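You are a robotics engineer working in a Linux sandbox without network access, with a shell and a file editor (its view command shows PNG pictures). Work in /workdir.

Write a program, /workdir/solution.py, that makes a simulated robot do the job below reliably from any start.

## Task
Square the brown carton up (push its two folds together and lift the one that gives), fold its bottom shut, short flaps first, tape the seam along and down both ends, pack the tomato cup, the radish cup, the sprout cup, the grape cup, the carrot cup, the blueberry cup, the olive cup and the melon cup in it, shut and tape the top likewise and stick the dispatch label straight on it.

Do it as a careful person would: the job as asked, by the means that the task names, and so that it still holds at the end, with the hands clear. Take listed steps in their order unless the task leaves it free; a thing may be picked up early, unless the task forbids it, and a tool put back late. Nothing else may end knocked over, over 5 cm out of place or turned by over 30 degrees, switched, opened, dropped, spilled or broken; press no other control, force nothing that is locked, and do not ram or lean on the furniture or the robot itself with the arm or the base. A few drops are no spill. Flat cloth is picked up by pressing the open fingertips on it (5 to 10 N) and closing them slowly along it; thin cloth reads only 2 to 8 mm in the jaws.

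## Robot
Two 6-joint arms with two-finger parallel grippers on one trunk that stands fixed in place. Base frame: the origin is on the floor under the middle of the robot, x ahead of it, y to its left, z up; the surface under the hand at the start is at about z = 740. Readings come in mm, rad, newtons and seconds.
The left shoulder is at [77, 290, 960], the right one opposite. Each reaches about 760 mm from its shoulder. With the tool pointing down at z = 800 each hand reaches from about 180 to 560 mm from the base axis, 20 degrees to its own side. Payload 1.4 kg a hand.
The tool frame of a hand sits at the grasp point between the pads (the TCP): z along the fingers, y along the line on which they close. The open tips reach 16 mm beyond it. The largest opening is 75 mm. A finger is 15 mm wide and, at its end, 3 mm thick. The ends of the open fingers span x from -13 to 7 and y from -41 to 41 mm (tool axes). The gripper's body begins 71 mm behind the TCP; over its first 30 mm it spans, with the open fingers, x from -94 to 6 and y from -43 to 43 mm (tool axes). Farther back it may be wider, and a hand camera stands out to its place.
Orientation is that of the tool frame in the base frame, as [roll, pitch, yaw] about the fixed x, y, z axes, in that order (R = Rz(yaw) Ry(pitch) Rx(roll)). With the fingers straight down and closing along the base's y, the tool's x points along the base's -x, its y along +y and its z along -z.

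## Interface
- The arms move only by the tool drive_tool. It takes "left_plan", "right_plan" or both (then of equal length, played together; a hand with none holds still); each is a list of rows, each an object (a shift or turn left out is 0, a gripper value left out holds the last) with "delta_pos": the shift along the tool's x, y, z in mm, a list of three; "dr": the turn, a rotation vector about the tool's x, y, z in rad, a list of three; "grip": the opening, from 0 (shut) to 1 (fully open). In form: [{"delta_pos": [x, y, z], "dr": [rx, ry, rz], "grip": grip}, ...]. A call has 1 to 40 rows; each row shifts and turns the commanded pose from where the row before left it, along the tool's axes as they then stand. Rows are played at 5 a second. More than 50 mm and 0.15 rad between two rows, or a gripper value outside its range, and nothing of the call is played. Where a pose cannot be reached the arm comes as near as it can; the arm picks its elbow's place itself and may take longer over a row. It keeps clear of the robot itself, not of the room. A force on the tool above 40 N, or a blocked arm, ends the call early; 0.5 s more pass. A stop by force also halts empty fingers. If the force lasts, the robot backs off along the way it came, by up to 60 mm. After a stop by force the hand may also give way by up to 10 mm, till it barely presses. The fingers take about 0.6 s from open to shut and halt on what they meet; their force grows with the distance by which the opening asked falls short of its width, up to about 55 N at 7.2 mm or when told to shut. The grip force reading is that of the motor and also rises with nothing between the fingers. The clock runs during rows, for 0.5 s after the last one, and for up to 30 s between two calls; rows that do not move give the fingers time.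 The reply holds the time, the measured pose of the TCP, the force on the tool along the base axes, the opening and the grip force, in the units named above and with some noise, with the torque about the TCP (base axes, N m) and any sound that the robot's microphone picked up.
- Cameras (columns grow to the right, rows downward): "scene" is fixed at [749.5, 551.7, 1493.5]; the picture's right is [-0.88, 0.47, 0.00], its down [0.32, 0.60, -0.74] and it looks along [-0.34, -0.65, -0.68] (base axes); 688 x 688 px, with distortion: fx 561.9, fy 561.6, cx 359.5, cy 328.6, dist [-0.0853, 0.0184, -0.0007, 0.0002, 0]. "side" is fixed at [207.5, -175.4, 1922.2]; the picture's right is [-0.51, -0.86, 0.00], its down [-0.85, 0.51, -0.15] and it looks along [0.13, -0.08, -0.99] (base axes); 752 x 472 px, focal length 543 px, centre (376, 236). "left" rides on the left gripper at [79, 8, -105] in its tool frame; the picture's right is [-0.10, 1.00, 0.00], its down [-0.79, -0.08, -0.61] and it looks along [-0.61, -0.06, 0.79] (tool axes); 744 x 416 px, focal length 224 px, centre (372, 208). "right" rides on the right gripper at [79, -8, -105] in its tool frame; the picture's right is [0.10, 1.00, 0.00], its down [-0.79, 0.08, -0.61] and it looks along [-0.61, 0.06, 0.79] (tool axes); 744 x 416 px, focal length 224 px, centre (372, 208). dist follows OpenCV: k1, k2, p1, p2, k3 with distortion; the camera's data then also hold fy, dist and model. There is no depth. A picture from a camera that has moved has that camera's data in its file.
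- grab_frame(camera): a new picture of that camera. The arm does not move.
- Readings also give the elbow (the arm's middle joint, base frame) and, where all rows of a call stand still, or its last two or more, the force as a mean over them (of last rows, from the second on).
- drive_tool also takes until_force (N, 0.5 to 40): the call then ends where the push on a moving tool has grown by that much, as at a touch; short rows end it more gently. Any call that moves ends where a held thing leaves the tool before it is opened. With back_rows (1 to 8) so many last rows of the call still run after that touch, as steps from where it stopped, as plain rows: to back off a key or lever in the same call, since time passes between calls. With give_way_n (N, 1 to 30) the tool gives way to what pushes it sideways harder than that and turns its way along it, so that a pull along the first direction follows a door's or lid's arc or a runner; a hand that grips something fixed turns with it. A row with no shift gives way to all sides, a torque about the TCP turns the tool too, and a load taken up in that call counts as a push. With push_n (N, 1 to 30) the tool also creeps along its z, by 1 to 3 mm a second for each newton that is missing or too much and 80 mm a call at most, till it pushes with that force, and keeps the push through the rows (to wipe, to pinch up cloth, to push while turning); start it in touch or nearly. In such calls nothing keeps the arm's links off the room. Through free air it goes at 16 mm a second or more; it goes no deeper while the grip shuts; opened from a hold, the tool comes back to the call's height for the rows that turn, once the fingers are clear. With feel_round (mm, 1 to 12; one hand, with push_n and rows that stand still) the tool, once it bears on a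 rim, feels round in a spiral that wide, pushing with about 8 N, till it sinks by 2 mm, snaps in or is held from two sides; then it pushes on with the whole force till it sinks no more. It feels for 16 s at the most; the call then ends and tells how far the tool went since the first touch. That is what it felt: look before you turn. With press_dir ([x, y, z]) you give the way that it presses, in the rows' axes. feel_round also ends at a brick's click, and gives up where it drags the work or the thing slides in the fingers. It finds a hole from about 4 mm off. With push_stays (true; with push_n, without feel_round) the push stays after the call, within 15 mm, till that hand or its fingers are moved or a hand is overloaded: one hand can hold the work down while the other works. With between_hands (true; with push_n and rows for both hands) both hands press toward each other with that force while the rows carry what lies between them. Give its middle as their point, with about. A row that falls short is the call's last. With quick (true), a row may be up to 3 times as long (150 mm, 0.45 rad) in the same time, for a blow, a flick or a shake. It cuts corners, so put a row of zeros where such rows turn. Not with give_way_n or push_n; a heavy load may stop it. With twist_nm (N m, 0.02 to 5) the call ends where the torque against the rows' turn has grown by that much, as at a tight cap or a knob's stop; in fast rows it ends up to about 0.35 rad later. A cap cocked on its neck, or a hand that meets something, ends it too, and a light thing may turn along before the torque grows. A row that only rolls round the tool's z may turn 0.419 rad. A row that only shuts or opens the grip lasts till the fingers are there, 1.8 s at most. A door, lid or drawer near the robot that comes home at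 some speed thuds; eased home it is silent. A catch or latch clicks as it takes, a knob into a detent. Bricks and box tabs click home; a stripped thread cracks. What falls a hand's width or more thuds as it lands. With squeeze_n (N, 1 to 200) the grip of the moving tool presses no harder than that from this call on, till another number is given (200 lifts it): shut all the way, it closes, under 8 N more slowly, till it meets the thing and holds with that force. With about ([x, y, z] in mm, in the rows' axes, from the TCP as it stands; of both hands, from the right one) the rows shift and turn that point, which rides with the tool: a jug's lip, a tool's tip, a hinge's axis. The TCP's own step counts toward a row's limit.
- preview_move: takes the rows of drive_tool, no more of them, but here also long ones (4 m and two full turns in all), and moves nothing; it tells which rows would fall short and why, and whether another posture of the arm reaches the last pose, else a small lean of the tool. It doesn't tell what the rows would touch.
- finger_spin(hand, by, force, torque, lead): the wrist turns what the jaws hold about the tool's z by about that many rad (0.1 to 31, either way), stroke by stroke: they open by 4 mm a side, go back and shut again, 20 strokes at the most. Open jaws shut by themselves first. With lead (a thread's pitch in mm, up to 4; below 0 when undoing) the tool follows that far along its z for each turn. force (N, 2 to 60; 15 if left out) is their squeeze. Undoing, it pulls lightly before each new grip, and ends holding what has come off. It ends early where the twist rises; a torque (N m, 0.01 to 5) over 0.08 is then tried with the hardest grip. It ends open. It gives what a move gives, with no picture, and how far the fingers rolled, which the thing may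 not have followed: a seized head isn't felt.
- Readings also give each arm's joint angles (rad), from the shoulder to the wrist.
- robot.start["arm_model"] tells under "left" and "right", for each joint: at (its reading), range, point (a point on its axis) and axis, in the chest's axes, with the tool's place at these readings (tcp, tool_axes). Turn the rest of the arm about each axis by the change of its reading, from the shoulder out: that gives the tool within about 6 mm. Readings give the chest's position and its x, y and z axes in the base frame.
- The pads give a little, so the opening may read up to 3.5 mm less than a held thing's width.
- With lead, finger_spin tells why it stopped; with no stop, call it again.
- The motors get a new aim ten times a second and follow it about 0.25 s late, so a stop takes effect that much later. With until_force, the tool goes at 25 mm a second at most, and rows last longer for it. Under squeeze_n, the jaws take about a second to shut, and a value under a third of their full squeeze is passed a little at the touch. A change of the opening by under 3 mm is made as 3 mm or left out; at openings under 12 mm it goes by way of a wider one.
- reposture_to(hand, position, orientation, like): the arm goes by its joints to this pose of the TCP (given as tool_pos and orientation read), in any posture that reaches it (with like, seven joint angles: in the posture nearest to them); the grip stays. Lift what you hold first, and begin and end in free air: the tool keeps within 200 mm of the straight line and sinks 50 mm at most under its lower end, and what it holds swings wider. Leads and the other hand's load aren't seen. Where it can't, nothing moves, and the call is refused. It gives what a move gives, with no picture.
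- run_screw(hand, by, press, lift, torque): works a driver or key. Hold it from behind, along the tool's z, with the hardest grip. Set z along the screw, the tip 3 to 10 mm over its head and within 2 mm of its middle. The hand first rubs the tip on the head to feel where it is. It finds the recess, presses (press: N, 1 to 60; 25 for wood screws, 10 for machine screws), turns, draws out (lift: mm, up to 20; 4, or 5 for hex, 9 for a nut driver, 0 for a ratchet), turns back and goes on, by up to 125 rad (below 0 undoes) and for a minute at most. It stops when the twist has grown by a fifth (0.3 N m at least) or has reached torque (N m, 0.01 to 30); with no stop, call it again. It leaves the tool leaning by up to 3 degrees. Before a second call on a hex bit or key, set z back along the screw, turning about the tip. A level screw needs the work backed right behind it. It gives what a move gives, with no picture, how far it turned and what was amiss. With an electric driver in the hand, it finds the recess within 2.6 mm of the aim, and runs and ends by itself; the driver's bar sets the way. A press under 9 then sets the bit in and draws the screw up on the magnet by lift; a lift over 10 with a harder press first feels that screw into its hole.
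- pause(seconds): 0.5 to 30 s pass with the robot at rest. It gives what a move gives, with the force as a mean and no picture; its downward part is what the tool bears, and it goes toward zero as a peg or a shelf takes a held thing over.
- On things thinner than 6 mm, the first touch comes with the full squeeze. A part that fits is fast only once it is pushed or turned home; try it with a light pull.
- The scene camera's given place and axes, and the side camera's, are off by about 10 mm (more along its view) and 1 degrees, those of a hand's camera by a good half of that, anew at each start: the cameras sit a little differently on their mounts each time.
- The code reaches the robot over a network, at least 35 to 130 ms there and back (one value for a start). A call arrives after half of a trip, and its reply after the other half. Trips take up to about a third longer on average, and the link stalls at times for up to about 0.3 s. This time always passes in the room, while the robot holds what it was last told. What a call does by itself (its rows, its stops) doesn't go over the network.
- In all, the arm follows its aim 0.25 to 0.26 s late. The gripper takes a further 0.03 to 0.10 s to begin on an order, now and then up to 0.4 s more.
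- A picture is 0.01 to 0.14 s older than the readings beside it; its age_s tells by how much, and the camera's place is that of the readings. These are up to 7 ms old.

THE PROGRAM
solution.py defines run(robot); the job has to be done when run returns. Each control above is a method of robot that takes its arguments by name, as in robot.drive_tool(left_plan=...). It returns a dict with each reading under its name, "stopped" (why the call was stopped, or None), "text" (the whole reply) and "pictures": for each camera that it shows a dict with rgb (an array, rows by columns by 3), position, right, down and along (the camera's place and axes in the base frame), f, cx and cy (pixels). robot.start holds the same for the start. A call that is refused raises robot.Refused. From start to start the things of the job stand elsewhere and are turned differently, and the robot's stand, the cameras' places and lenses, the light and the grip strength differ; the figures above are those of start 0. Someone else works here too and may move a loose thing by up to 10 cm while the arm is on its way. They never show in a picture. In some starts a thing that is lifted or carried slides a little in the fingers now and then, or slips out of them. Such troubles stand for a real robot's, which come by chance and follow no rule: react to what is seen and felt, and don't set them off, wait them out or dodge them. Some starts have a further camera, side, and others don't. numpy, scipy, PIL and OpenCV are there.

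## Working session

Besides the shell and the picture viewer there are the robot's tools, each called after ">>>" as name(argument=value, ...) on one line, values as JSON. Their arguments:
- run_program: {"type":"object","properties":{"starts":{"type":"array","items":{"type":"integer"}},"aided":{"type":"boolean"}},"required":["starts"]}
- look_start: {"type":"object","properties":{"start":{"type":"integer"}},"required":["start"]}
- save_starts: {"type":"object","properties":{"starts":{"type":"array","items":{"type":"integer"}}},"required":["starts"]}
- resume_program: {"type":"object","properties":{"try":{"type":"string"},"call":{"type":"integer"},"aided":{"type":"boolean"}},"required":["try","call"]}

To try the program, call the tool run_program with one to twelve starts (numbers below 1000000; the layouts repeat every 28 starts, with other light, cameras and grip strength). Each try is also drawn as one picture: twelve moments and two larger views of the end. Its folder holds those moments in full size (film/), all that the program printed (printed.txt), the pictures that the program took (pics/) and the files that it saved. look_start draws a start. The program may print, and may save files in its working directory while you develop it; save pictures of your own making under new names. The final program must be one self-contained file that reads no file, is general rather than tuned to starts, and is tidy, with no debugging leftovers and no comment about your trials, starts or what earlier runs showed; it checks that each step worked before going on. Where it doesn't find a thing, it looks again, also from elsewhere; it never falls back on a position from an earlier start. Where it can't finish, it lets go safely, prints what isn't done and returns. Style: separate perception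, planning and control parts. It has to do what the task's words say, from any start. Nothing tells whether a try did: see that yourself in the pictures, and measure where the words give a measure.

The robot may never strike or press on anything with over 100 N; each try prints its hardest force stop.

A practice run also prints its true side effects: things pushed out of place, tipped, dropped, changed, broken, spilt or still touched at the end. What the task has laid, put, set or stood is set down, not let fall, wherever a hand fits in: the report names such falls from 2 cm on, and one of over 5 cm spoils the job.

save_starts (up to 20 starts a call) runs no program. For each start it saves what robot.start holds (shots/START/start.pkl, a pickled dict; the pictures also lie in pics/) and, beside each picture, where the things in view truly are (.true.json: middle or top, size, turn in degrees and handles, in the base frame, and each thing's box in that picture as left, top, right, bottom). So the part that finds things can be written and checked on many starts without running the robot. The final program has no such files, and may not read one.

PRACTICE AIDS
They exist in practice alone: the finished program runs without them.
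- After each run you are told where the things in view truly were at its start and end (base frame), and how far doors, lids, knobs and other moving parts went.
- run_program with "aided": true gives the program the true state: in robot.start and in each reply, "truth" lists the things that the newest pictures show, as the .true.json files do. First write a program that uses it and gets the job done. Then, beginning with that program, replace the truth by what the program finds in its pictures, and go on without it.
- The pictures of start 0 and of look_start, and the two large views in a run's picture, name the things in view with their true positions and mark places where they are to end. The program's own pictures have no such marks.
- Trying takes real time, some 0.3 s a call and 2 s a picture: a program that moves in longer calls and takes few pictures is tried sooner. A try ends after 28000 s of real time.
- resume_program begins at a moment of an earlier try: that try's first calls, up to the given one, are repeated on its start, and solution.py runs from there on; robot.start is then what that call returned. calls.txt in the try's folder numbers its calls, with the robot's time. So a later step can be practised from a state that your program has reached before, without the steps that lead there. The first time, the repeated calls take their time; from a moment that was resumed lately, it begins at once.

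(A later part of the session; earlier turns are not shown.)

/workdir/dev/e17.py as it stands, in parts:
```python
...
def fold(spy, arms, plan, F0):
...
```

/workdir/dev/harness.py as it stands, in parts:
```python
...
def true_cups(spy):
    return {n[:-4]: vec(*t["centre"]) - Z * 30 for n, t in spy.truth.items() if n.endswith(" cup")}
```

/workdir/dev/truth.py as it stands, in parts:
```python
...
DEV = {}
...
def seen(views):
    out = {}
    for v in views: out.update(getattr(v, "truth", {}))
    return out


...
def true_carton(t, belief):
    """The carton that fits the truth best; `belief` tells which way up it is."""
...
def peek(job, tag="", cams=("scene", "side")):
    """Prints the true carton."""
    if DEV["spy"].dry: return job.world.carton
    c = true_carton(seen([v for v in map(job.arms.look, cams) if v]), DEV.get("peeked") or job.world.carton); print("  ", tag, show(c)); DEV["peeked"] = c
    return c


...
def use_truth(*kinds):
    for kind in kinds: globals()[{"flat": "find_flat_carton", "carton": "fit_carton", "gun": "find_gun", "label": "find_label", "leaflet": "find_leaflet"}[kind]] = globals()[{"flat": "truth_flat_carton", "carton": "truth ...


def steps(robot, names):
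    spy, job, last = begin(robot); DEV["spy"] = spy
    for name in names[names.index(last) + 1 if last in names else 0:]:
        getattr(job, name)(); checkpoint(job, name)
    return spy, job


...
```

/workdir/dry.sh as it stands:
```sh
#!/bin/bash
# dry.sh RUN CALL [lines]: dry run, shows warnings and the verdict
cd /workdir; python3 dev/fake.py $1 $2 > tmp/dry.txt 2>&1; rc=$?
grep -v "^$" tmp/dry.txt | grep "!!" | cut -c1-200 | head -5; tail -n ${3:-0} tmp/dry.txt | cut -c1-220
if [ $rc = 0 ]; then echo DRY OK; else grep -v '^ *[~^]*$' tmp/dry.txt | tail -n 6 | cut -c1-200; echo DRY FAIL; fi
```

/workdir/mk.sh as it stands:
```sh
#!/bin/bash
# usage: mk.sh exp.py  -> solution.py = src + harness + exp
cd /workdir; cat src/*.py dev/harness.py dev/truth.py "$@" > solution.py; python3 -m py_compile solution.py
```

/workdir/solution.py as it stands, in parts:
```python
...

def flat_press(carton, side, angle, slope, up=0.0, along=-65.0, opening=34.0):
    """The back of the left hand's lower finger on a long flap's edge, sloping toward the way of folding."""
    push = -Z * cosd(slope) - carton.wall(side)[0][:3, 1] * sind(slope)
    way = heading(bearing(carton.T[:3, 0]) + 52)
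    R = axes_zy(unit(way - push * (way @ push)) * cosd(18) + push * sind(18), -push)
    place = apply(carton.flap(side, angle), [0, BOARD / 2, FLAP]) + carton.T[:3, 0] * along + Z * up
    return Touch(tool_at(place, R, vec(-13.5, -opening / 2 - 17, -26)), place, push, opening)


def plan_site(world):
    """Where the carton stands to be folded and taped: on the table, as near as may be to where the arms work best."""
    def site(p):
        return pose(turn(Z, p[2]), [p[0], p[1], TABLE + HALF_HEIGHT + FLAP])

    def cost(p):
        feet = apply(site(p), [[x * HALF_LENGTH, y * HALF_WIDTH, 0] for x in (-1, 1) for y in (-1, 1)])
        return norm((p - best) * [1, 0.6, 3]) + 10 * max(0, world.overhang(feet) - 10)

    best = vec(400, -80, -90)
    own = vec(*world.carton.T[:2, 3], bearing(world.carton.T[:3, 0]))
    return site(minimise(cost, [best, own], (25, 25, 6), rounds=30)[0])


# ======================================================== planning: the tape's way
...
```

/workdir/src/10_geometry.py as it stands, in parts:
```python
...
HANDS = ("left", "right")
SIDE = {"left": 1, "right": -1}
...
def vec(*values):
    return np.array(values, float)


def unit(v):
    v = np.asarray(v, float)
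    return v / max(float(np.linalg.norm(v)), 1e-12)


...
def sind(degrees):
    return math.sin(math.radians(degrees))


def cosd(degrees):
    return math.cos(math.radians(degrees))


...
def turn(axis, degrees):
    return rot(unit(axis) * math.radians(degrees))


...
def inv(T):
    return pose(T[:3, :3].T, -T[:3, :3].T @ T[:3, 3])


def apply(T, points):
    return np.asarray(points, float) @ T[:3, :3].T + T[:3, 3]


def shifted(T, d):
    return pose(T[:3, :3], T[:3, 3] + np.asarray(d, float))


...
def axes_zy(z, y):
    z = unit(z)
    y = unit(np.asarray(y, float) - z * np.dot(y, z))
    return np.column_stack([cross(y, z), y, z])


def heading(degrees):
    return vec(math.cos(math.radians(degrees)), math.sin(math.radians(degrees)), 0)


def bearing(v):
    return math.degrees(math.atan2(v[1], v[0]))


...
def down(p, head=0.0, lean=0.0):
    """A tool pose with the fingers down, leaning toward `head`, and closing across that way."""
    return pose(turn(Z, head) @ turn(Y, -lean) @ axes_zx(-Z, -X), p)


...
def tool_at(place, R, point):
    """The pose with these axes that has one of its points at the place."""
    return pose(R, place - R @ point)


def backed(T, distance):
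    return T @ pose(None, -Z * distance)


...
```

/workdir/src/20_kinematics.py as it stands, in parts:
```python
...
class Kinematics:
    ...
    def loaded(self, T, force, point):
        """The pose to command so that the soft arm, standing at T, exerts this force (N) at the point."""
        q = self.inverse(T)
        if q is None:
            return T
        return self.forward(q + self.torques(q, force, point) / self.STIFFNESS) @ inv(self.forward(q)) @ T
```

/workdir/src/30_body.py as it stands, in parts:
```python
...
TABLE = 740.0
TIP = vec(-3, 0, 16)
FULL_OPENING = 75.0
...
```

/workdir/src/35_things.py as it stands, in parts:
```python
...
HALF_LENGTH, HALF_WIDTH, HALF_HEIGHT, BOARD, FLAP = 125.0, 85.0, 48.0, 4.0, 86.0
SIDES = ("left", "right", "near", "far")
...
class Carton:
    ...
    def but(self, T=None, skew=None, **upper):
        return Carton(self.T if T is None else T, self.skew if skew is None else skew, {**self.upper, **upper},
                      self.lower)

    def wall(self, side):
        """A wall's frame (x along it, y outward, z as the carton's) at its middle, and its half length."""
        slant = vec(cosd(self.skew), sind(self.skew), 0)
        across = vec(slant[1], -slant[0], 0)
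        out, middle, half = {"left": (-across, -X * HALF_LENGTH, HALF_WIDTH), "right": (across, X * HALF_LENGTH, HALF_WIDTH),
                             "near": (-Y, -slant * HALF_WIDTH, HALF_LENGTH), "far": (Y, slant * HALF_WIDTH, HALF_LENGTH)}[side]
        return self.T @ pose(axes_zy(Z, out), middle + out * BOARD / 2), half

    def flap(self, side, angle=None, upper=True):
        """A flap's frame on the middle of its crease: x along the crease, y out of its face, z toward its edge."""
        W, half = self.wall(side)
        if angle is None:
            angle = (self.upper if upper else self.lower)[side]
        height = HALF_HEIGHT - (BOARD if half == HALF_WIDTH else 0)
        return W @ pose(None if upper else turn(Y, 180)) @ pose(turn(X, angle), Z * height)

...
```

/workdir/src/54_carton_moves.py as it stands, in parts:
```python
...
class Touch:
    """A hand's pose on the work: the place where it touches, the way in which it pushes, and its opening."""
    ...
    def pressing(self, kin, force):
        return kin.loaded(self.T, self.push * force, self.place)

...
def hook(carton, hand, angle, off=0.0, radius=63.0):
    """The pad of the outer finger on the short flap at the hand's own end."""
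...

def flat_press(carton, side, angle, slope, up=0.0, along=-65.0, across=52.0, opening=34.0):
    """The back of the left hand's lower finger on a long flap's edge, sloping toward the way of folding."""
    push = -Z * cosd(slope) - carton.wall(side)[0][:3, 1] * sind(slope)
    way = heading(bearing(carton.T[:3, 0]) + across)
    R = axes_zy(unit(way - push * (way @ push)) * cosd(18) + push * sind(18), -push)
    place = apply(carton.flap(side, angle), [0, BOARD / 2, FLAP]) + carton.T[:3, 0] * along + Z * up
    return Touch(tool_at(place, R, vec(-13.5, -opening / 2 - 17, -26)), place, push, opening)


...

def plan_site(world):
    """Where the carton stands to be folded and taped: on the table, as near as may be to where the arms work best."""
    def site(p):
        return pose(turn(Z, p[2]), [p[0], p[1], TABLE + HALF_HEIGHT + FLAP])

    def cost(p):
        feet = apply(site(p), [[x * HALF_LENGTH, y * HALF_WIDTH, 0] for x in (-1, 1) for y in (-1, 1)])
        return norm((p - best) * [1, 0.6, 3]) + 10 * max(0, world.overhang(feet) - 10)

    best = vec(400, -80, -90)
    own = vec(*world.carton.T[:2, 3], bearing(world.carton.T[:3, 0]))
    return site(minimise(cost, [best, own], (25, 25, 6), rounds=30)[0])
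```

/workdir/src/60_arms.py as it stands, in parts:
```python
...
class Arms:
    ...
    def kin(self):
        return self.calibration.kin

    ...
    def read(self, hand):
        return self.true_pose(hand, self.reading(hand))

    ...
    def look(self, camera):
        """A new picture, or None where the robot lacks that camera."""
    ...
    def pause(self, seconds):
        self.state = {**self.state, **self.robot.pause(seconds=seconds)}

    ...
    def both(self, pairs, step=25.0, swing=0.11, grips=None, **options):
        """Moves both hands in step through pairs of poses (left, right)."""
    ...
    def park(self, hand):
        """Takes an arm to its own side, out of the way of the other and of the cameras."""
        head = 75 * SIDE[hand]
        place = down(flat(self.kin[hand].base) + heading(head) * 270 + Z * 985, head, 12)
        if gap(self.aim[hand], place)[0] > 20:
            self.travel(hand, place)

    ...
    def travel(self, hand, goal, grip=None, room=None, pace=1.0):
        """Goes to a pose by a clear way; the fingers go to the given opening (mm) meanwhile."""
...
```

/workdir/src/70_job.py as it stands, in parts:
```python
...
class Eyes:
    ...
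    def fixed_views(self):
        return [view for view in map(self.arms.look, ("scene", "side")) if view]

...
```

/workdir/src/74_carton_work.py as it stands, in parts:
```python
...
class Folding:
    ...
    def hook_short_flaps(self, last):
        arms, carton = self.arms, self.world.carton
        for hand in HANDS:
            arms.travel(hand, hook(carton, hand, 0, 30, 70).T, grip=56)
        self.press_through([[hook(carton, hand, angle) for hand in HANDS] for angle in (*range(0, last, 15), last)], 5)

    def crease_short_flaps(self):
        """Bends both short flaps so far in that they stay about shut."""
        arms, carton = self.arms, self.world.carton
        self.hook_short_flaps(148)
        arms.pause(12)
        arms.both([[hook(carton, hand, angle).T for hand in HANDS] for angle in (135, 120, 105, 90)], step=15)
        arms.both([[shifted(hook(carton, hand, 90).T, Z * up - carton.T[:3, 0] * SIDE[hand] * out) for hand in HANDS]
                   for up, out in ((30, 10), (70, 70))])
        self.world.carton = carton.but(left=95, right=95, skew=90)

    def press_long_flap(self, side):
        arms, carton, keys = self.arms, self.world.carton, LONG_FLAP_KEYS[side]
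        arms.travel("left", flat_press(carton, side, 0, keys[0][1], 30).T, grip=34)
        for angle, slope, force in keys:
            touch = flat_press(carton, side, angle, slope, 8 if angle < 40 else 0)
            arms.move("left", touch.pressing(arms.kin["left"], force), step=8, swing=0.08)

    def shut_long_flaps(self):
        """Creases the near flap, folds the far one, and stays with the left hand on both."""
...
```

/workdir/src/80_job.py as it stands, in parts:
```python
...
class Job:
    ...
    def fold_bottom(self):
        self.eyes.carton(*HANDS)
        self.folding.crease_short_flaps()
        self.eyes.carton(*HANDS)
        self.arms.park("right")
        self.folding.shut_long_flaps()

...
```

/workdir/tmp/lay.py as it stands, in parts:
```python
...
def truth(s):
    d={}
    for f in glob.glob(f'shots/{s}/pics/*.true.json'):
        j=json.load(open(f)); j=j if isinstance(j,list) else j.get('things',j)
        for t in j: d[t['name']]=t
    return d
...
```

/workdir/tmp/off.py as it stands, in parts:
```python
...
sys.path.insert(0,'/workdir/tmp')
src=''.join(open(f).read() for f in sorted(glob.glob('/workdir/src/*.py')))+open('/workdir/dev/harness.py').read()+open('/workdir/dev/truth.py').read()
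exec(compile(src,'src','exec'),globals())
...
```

```bash
cd /workdir; python3 - <<'E'
s=open('src/54_carton_moves.py').read()
a=s.index('def flat_press'); b=s.index('def plan_site')
s=s[:a]+'''def flat_press(carton, side, angle, slope, up=0.0, along=-65.0, opening=34.0):
    """The back of the left hand's lower finger on a long flap's edge, sloping toward the way of folding."""
    push = -Z * cosd(slope) - carton.wall(side)[0][:3, 1] * sind(slope)
    way = heading(bearing(carton.T[:3, 0]) + 52)
    R = axes_zy(unit(way - push * (way @ push)) * cosd(18) + push * sind(18), -push)
    place = apply(carton.flap(side, angle), [0, BOARD / 2, FLAP]) + carton.T[:3, 0] * along + Z * up
    return Touch(tool_at(place, R, vec(-13.5, -opening / 2 - 17, -26)), place, push, opening)


def straddle(carton, hand, short, far, slack=0.0):
    """A hand astride the far flap, as two touches: its inner fingertip on the short flap at its own end, and its
    outer finger on the far flap's edge, or `slack` mm off it."""
    along, F = carton.T[:3, 0], carton.flap(hand, short)
    R = turn(along, max(12, far + 4)) @ down(along, bearing(along * SIDE[hand]), 24)[:3, :3]
    tip = apply(F, [0, BOARD / 2, 45]) + carton.T[:3, 1] * (HALF_WIDTH - 34)
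    edge = apply(carton.flap("far", far), [0, BOARD / 2, FLAP]) - along * SIDE[hand] * 85
    outward = R[:, 1] * SIDE[hand]
    opening = min(FULL_OPENING, (edge - tip) @ outward - 2 + slack)
    T = tool_at(tip, R, TIP - Y * SIDE[hand] * (opening / 2 + 2))
    return Touch(T, tip, -F[:3, 1], opening), Touch(T, edge, -outward, opening)


'''+s[b:]
open('src/54_carton_moves.py','w').write(s)

s=open('src/74_carton_work.py').read()
a=s.index('    def crease_short_flaps'); b=s.index('    def press_long_flap')
s=s[:a]+'''    def crease_short_flaps(self, angle):
        """Bends both short flaps in, and holds them till they have taken the bend."""
        arms, carton, rest = self.arms, self.world.carton, 0.6 * angle
        self.hook_short_flaps(angle)
        arms.pause(12)
        arms.both([[hook(carton, hand, a).T for hand in HANDS] for a in np.linspace(angle, rest, 5)[1:]], step=15)
        arms.both([[shifted(hook(carton, hand, rest).T, Z * up - carton.T[:3, 0] * SIDE[hand] * out) for hand in HANDS]
                   for up, out in ((30, 10), (90, 70))])
        self.world.carton = carton.but(left=rest, right=rest, skew=90)

    def lock_short_flaps(self):
        """Short flaps that have sprung up would jam the long ones. So the hands hold them down, and bend the far
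        flap over them."""
        arms, carton = self.arms, self.world.carton

        def lean_on(short, far, downward, inward, slack=0.0):
            touches = [straddle(carton, hand, short, far, slack) for hand in HANDS]
            aims = [arms.kin[hand].loaded(tip.pressing(arms.kin[hand], downward), edge.push * inward, edge.place)
                    for hand, (tip, edge) in zip(HANDS, touches)]
            arms.both([aims], step=6, swing=0.05, grips=dict.fromkeys(HANDS, touches[0][0].opening))
            DEV["watch"](self, short, far, touches)

        start = [straddle(carton, hand, 52, 0, 30)[0].T for hand in HANDS]
        for hand, T in zip(HANDS, start):
            arms.travel(hand, backed(T, 75), grip=FULL_OPENING)
        arms.both([start], step=12)
        for short, force in ((75, 3), (98, 9)):
            lean_on(short, 0, force, 0, 30)
        for far in (2, 10, 18, 26, 34, 42, 48):
            lean_on(98, far, 9, min(3.2, 1 + far / 15))
        arms.pause(10)
        for far, force in ((36, 1.5), (24, 0)):
            lean_on(95, far, 7, force, 4)
        last = [straddle(carton, hand, 85, 24, 12)[0].T for hand in HANDS]
        arms.both([last, [backed(T, 100) for T in last]], step=12)
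        self.world.carton = carton.but(left=85, right=85, far=26)

'''+s[b:]
open('src/74_carton_work.py','w').write(s)
s=open('src/80_job.py').read()
s=s.replace("crease_short_flaps()","crease_short_flaps(148)")
s+='''
    def crease_top(self):
        self.eyes.carton()
        self.folding.crease_short_flaps(100)

    def lock_top(self):
        self.eyes.carton()
        self.folding.lock_short_flaps()

    def fold_top(self):
        self.eyes.carton()
        self.arms.park("right")
        self.folding.shut_long_flaps()
'''
open('src/80_job.py','w').write(s)
E
cat > dev/x5.py <<'E'

def watch(fold, short, far, touches):
    if DEV["spy"].dry: return
    a = fold.arms; c = true_carton(seen([a.look("side")]), fold.world.carton)
    print("  ", short, far, "o%.0f" % touches[0][0].opening, [(apply(inv(fold.world.carton.T), apply(a.read(h) @ inv(t[0].T), t[0].place)) - apply(inv(fold.world.carton.T), t[0].place)).round().tolist() for h, t in zip(HANDS, touches)], (inv(fold.world.carton.T) @ c.T)[:2, 3].round(), [round(c.upper[s]) for s in SIDES])

def run(robot):
    use_truth("flat", "carton", "gun", "label", "leaflet"); DEV["watch"] = watch
    spy, job = steps(robot, ["pack", "crease_top", "lock_top", "fold_top"]); peek(job)
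E
python3 - <<'E'
s=open('/workdir/dev/truth.py').read()
s=s.replace('''DEV["spy"] = spy
''','''DEV["spy"] = spy
    if last in ("pack",) and not spy.dry:
        job.eyes.fixed_views(); job.world.cups = {n: vec(*f[:2], max(f[2], TABLE)) for n, f in true_cups(spy).items()}
''')
open('/workdir/dev/truth.py','w').write(s)
E
./mk.sh dev/x5.py; ./dry.sh 85 585 6
```

```text
== crease_top done: call 600, t 1109
== lock_top done: call 618, t 1132
== fold_top done: call 642, t 1167
DRY OK
```

```bash
cd /workdir && cat dev/x5.py && cat src/74_carton_work.py && wc src/* dev/*
```

```text
def watch(fold, short, far, touches):
    if DEV["spy"].dry: return
    a = fold.arms; c = true_carton(seen([a.look("side")]), fold.world.carton)
    print("  ", short, far, "o%.0f" % touches[0][0].opening, [(apply(inv(fold.world.carton.T), apply(a.read(h) @ inv(t[0].T), t[0].place)) - apply(inv(fold.world.carton.T), t[0].place)).round().tolist() for h, t in zip(HANDS, touches)], (inv(fold.world.carton.T) @ c.T)[:2, 3].round(), [round(c.upper[s]) for s in SIDES])

def run(robot):
    use_truth("flat", "carton", "gun", "label", "leaflet"); DEV["watch"] = watch
    spy, job = steps(robot, ["pack", "crease_top", "lock_top", "fold_top"]); peek(job)


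# ================================================= control: shaping the carton

class Folding:
    """Squares the carton up, turns it, and folds its flaps."""

    def __init__(self, arms, eyes):
        self.arms, self.eyes, self.world = arms, eyes, arms.world

    def squeeze(self, plan, stations, step):
        """Takes both tips through the stations, pushing toward each other."""
        pairs = [[self.arms.kin[hand].loaded(T, plan.along * SIDE[hand] * force, apply(T, TIP)) for hand, T in zip(HANDS, tips)]
                 for *tips, force in stations]
        for pair in pairs:
            self.arms.both([pair], step=step)

    def pop(self, plan):
        arms = self.arms
        for hand, T in zip(HANDS, plan.beside_folds(90)):
            arms.travel(hand, T, grip=0)
        arms.both([plan.beside_folds(22)])
        for hand, T in zip(HANDS, plan.beside_folds(22)):
            arms.settle(hand, T)
        arms.both([[shifted(arms.aim[hand], -Z * 19) for hand in HANDS]], step=10)
        self.squeeze(plan, plan.pop(), 5)
        self.squeeze(plan, [plan.rise(*key) for key in ((30, 12), (45, 10), (60, 9), (75, 8), (90, 7), (105, 6))], 12)
        self.squeeze(plan, [plan.rise(skew, 0) for skew in (80, 55, 30)], 14)
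        off = shifted(arms.aim["right"], plan.along * 40)
        arms.move("right", off, shifted(off, plan.along * 10 + Z * 50))
        self.world.carton = plan.carton(42, plan.slide)

    def bend_past_square(self, plan):
        """With the left tip as a stop, raises the right wall; then presses the tube over from above."""
        arms, kin, along = self.arms, self.arms.kin["right"], plan.along
        start = self.world.carton.skew

        def lean_on(touch, ahead, downward):
            T, place = touch
            arms.move("right", kin.loaded(T, -along * ahead - Z * downward, place), step=10)

        arms.travel("right", shifted(plan.finger_on_wall(start, 170, 50)[0], along * 40 + Z * 30), grip=FULL_OPENING)
        arms.move("right", plan.finger_on_wall(start, 145, 50)[0], step=15)
        for skew in (55, 70):
            lean_on(plan.finger_on_wall(max(skew, start), 130, 48), 2, 0)
        lean_on(plan.cradle(85), 2, 2)
        lean_on(plan.cradle(97), 2, 10)
        arms.move("left", plan.tip(-30, 20, 40), plan.tip(-60, 90, 40), plan.tip(-190, 200, 20))
        for skew, force in ((110, 8), (125, 5), (138, 5)):
            lean_on(plan.cradle(skew), 1.5, force)
        arms.pause(8)
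        last = plan.cradle(85)[0]
        arms.move("right", *[plan.cradle(skew)[0] for skew in (125, 110, 95)],
                  *[shifted(last, (Z + along) * off) for off in (30, 70)], step=15)
        self.world.carton = plan.carton(86)

    def stand_up(self, goal):
        """Takes the lying carton by its uppermost flap and stands it at the goal."""
        arms, carton = self.arms, self.world.carton
        room = Room(self.world.groups()).without(*carton.groups())
        plans = {hand: plan_stand_up(arms.kin[hand], hand, carton, room, goal) for hand in HANDS}
        hand = min(HANDS, key=lambda hand: plans[hand][0])
        poses = plans[hand][1]
        arms.park(OTHER[hand])
        arms.travel(hand, backed(poses[0], 60), grip=55)
        arms.move(hand, poses[0], step=12)
        arms.grip(hand, 0, 2, squeeze_n=200)
        if not 1.2 < arms.opening(hand) < 6:
            raise Trouble("the carton's flap is not in the fingers")
        arms.move(hand, *poses[1:], step=15, swing=0.08)
        arms.let_go(hand, 50)
        self.world.carton = carton.but(goal).set_down()
        arms.move(hand, backed(poses[-1], 55), step=15)

    def lay_down(self, goal):
        """Takes the standing carton between both hands and lays it on its far wall."""
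        arms, carton = self.arms, self.world.carton
        stations = plan_lay_down(arms.kin, carton, Room(self.world.groups()).without(*carton.groups()), goal)
        for hand, touch in zip(HANDS, stations[0]):
            arms.travel(hand, touch.off(30), grip=0)
        arms.both([[touch.off(8) for touch in stations[0]]], step=12)
        pressed = [[touch.pressing(arms.kin[hand], 6) for hand, touch in zip(HANDS, touches)] for touches in stations]
        arms.both(pressed[:1], step=4)
        arms.both(pressed[1:], step=6)
        arms.both([[touch.off(distance) for touch in stations[-1]] for distance in (3, 30)], step=10)
        self.world.carton = carton.but(goal).set_down().turned_over()

    def press_through(self, stations, force):
        """Leads both hands through their touches, each pushing as hard as it takes to keep up."""
        arms, forces = self.arms, dict.fromkeys(HANDS, force)
        for k, touches in enumerate(stations):
            for _ in range(4):
                arms.both([[touch.pressing(arms.kin[hand], forces[hand] * (1 if k else 0.5)) for hand, touch in zip(HANDS, touches)]],
                          step=8, swing=0.08, grips={hand: touch.opening for hand, touch in zip(HANDS, touches)})
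                lags = [0.0]
                for hand, touch in zip(HANDS, touches if k else []):
                    point = apply(inv(touch.T), touch.place)
                    lags.append((touch.place - apply(arms.read(hand), point)) @ touch.push)
                    give = (apply(touch.pressing(arms.kin[hand], 1), point) - touch.place) @ touch.push
                    forces[hand] = float(np.clip(forces[hand] + 0.7 * lags[-1] / (give + 0.4), 2, 10))
                if max(lags) < 5:
                    break

    def hook_short_flaps(self, last):
        arms, carton = self.arms, self.world.carton
        for hand in HANDS:
            arms.travel(hand, hook(carton, hand, 0, 30, 70).T, grip=56)
        self.press_through([[hook(carton, hand, angle) for hand in HANDS] for angle in (*range(0, last, 15), last)], 5)

    def crease_short_flaps(self, angle):
        """Bends both short flaps in, and holds them till they have taken the bend."""
        arms, carton, rest = self.arms, self.world.carton, 0.6 * angle
        self.hook_short_flaps(angle)
        arms.pause(12)
        arms.both([[hook(carton, hand, a).T for hand in HANDS] for a in np.linspace(angle, rest, 5)[1:]], step=15)
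        arms.both([[shifted(hook(carton, hand, rest).T, Z * up - carton.T[:3, 0] * SIDE[hand] * out) for hand in HANDS]
                   for up, out in ((30, 10), (90, 70))])
        self.world.carton = carton.but(left=rest, right=rest, skew=90)

    def lock_short_flaps(self):
        """Short flaps that have sprung up would jam the long ones. So the hands hold them down, and bend the far
        flap over them."""
        arms, carton = self.arms, self.world.carton

        def lean_on(short, far, downward, inward, slack=0.0):
            touches = [straddle(carton, hand, short, far, slack) for hand in HANDS]
            aims = [arms.kin[hand].loaded(tip.pressing(arms.kin[hand], downward), edge.push * inward, edge.place)
                    for hand, (tip, edge) in zip(HANDS, touches)]
            arms.both([aims], step=6, swing=0.05, grips=dict.fromkeys(HANDS, touches[0][0].opening))
            DEV["watch"](self, short, far, touches)

        start = [straddle(carton, hand, 52, 0, 30)[0].T for hand in HANDS]
        for hand, T in zip(HANDS, start):
            arms.travel(hand, backed(T, 75), grip=FULL_OPENING)
        arms.both([start], step=12)
        for short, force in ((75, 3), (98, 9)):
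            lean_on(short, 0, force, 0, 30)
        for far in (2, 10, 18, 26, 34, 42, 48):
            lean_on(98, far, 9, min(3.2, 1 + far / 15))
        arms.pause(10)
        for far, force in ((36, 1.5), (24, 0)):
            lean_on(95, far, 7, force, 4)
        last = [straddle(carton, hand, 85, 24, 12)[0].T for hand in HANDS]
        arms.both([last, [backed(T, 100) for T in last]], step=12)
        self.world.carton = carton.but(left=85, right=85, far=26)

    def press_long_flap(self, side):
        arms, carton, keys = self.arms, self.world.carton, LONG_FLAP_KEYS[side]
        arms.travel("left", flat_press(carton, side, 0, keys[0][1], 30).T, grip=34)
        for angle, slope, force in keys:
            touch = flat_press(carton, side, angle, slope, 8 if angle < 40 else 0)
            arms.move("left", touch.pressing(arms.kin["left"], force), step=8, swing=0.08)

    def shut_long_flaps(self):
        """Creases the near flap, folds the far one, and stays with the left hand on both."""
        arms, carton = self.arms, self.world.carton
        self.press_long_flap("near")
        arms.pause(6)
        arms.move("left", *[flat_press(carton, "near", *key).T for key in ((78, -4), (60, 0), (50, 3, 15), (50, 3, 70))], step=12)
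        self.world.carton = carton.but(near=50)
        self.press_long_flap("far")
        arms.move("left", shifted(arms.aim["left"], -Z * 10), step=5)
        self.world.carton = carton.but(near=90, far=90)
   160    575   4230 src/10_geometry.py
   132    847   6722 src/20_kinematics.py
   111    717   5049 src/30_body.py
   141    872   6654 src/35_things.py
   167   1118   8785 src/40_views.py
    83    513   4502 src/42_calibration.py
   167   1013   7960 src/50_paths.py
   136   1012   6896 src/52_grips.py
   186   1528  10293 src/54_carton_moves.py
    32    286   1805 src/56_tape_moves.py
   206   1056   9642 src/60_arms.py
    95    462   4521 src/70_job.py
   130    698   6381 src/72_handling.py
   163    929   8863 src/74_carton_work.py
    74    403   3628 src/76_taping.py
    96    273   3681 src/80_job.py
   118    638   5551 dev/arms.py
   179   1032   7923 dev/body.py
    21     50   1202 dev/cam.py
   241   1430  11009 dev/ctl.py
    20     34    809 dev/e1.py
    41     94   2055 dev/e10.py
    28     70   1499 dev/e11.py
    29     88   1818 dev/e12.py
    27     57   1399 dev/e13.py
    20     36    993 dev/e14.py
    46    184   2274 dev/e15.py
    45    207   2252 dev/e16.py
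    65    248   3570 dev/e17.py
    12     44    531 dev/e18.py
    87    488   4757 dev/e19.py
    19     39    958 dev/e2.py
    25     75   1716 dev/e20.py
    19     37   1162 dev/e21.py
    22     49   1462 dev/e22.py
    15     51   1085 dev/e23.py
    17     42   1136 dev/e24.py
    13     29    921 dev/e25.py
    18     52   1384 dev/e26.py
    12     21    745 dev/e27.py
    11     27    861 dev/e28.py
    23    101   1591 dev/e29.py
    11     35    684 dev/e3.py
    16     29    621 dev/e4.py
    19     33    843 dev/e5.py
    14     41    700 dev/e6.py
    18     41    801 dev/e7.py
    31     67   1391 dev/e8.py
    28     53   1284 dev/e9.py
    43    177   3005 dev/fake.py
   100    653   5547 dev/harness.py
   218    956   7534 dev/kin.py
   194   1051  10070 dev/lib2.py
   159   1131   7745 dev/plans.py
    46    117   2260 dev/t0.py
   131    957   8291 dev/tools.py
   155    893   7123 dev/truth.py
   105    711   5203 dev/world.py
     7     55    436 dev/x1.py
    13     74    677 dev/x2.py
     5     21    224 dev/x3.py
     4     17    155 dev/x4.py
     9     64    654 dev/x5.py
  4578  24701 225523 total
```

>>> resume_program(try="085_start11", call=585, aided=true)

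```text
start 11: the program ran to its end; ended at 1215 s after 74 calls; force stops 1, the hardest at 40 N; side effects: cup carton left top is still touched; cup carton back top is still touched; picture: runs/086_start11/film.png
truly, at the start (base frame, mm): brown carton middle [435.0, 65.0, 742.0], turned -90.0 degrees; tomato cup middle [408.0, 251.0, 770.0], turned 72.0 degrees; brown carton inside top [393.0, 65.0, 828.0], turned -90.0 degrees; radish cup middle [323.0, -532.0, 770.0], turned 174.0 degrees; sprout cup middle [404.0, 373.0, 770.0], turned 97.0 degrees; grape cup middle [504.0, 273.0, 770.0], turned 157.0 degrees; carrot cup middle [660.0, 352.0, 770.0], turned 110.0 degrees; blueberry cup middle [569.0, 384.0, 770.0], turned 164.0 degrees; olive cup middle [620.0, 210.0, 770.0], turned -94.0 degrees; melon cup middle [778.0, 278.0, 770.0], turned -145.0 degrees; dispatch label middle [510.0, -475.0, 815.0], turned -90.0 degrees; brown carton back bottom flap middle [344.0, -105.0, 752.0], turned to 0.0 degrees (shut 90.0, open 0.0); brown carton front bottom flap middle [344.0, 65.0, 742.0], turned to 0.0 degrees (shut 90.0, open 0.0); brown carton left bottom flap middle [348.0, 105.0, 749.0], turned to 0.0 degrees (shut 90.0, open 0.0); brown carton back wall middle [435.0, -105.0, 752.0], turned to 178.0 degrees (shut 90.0, open 0.0); brown carton left wall middle [435.0, 105.0, 749.0], turned to 2.0 degrees (shut 90.0, open 0.0)
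truly, at the end (base frame, mm): brown carton middle [529.0, -73.0, 870.0], turned -102.0 degrees; tomato cup middle [470.0, 21.0, 812.0], turned 20.0 degrees; brown carton inside top [477.0, -62.0, 790.0], turned -102.0 degrees; radish cup middle [433.0, 46.0, 786.0], turned -75.0 degrees; sprout cup middle [392.0, -145.0, 786.0], turned -22.0 degrees; grape cup middle [500.0, 350.0, 764.0], turned 174.0 degrees; carrot cup middle [428.0, 229.0, 764.0], turned 42.0 degrees; blueberry cup middle [461.0, -37.0, 809.0], turned 67.0 degrees; olive cup middle [416.0, -40.0, 783.0], turned 177.0 degrees; melon cup middle [403.0, -92.0, 786.0], turned 44.0 degrees; dispatch label middle [510.0, -475.0, 815.0], turned -90.0 degrees; brown carton left top flap middle [458.0, 30.0, 852.0], turned to 108.7 degrees (shut 90.0, open 0.0); brown carton left wall middle [482.0, 67.0, 826.0], turned to 89.9 degrees (shut 90.0, open 0.0); brown carton left bottom flap middle [495.0, 20.0, 788.0], turned to 89.7 degrees (shut 90.0, open 0.0); brown carton back wall middle [383.0, -42.0, 782.0], turned to 90.1 degrees (shut 90.0, open 0.0); brown carton back top flap middle [318.0, -28.0, 836.0], turned to -42.6 degrees (shut 90.0, open 0.0)
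truly, parts that move: brown carton back bottom flap turns from 90 (shut) to 0 (open) degrees: 0 at the start, 0 to 90.1 on the way, 90.1 at the end; brown carton front bottom flap turns from 90 (shut) to 0 (open) degrees: 0 at the start, 0 to 90.2 on the way, 90.2 at the end; brown carton left bottom flap turns from 90 (shut) to 0 (open) degrees: 0 at the start, 0 to 89.9 on the way, 89.7 at the end; brown carton back wall turns from 90 (shut) to 0 (open) degrees: 178 at the start, 87.9 to 178 on the way, 90.1 at the end; brown carton left wall turns from 90 (shut) to 0 (open) degrees: 2 at the start, 2 to 92.1 on the way, 89.9 at the end; brown carton back top flap turns from 90 (shut) to 0 (open) degrees: 1.1 at the start, -42.6 to 13.1 on the way, -42.6 at the end; brown carton left top flap turns from 90 (shut) to 0 (open) degrees: 0.9 at the start, 0.9 to 113.6 on the way, 108.7 at the end; brown carton front top flap turns from 90 (shut) to 0 (open) degrees: 1.2 at the start, 0.5 to 46.4 on the way, 12.8 at the end
   carton at [391. -23. 790.] yaw -89 pitch -0 roll -0 skew 88 up [1, 0, 1, 1] low [97, 93, 90, 90]
== crease_top done: call 602, t 1125
   carton at [391. -23. 790.] yaw -90 pitch 0 roll -0 skew 88 up [65, 64, 0, 0] low [97, 93, 90, 90]
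   75 0 o75 [[-4.0, 1.0, -1.0], [3.0, -6.0, 2.0]] [0. 0.] [74, 72, 0, 0]
   98 0 o75 [[-6.0, 11.0, 5.0], [8.0, 5.0, 7.0]] [0. 2.] [96, 90, 0, 2]
   98 2 o53 [[-7.0, 17.0, 7.0], [8.0, 13.0, 9.0]] [0. 0.] [85, 88, 0, 5]
   98 10 o44 [[-8.0, 16.0, 7.0], [8.0, 11.0, 9.0]] [0. 0.] [83, 88, 0, 13]
   98 18 o44 [[-9.0, 8.0, 3.0], [9.0, 3.0, 5.0]] [0. 0.] [96, 89, 0, 27]
   98 26 o42 [[-9.0, 5.0, -1.0], [8.0, -1.0, 0.0]] [0. 0.] [108, 100, 0, 36]
   98 34 o40 [[-8.0, 2.0, -3.0], [8.0, -6.0, -4.0]] [0. 0.] [113, 106, 0, 33]
   98 42 o38 [[-8.0, 1.0, -4.0], [8.0, -7.0, -5.0]] [ 0. -0.] [113, 106, 0, 41]
   98 48 o35 [[-8.0, 1.0, -4.0], [8.0, -7.0, -5.0]] [ 0. -1.] [113, 106, 0, 46]
   95 36 o42 [[-8.0, 3.0, -4.0], [8.0, -5.0, -3.0]] [ 0. -1.] [113, 105, 0, 33]
   95 24 o46 [[-8.0, 3.0, -1.0], [8.0, -6.0, -2.0]] [ 0. -1.] [107, 101, 0, 21]
== lock_top done: call 631, t 1166
   carton at [390. -23. 790.] yaw -90 pitch -0 roll 0 skew 88 up [78, 88, 0, 21] low [97, 93, 90, 90]
643 1185.8 press_long_fla:1898 L[446  23 964] e[ 36 -23 142] a33 F[-1  0  5] o30.1 stopped in row 4 (left hand): the force on the tool passed its limit at 40 N (th
== fold_top done: call 657, t 1215
    at [456. -57. 826.] yaw -102 pitch 30 roll 0 skew 90 up [109, 88, -43, 90] low [90, 93, 90, 90]
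```

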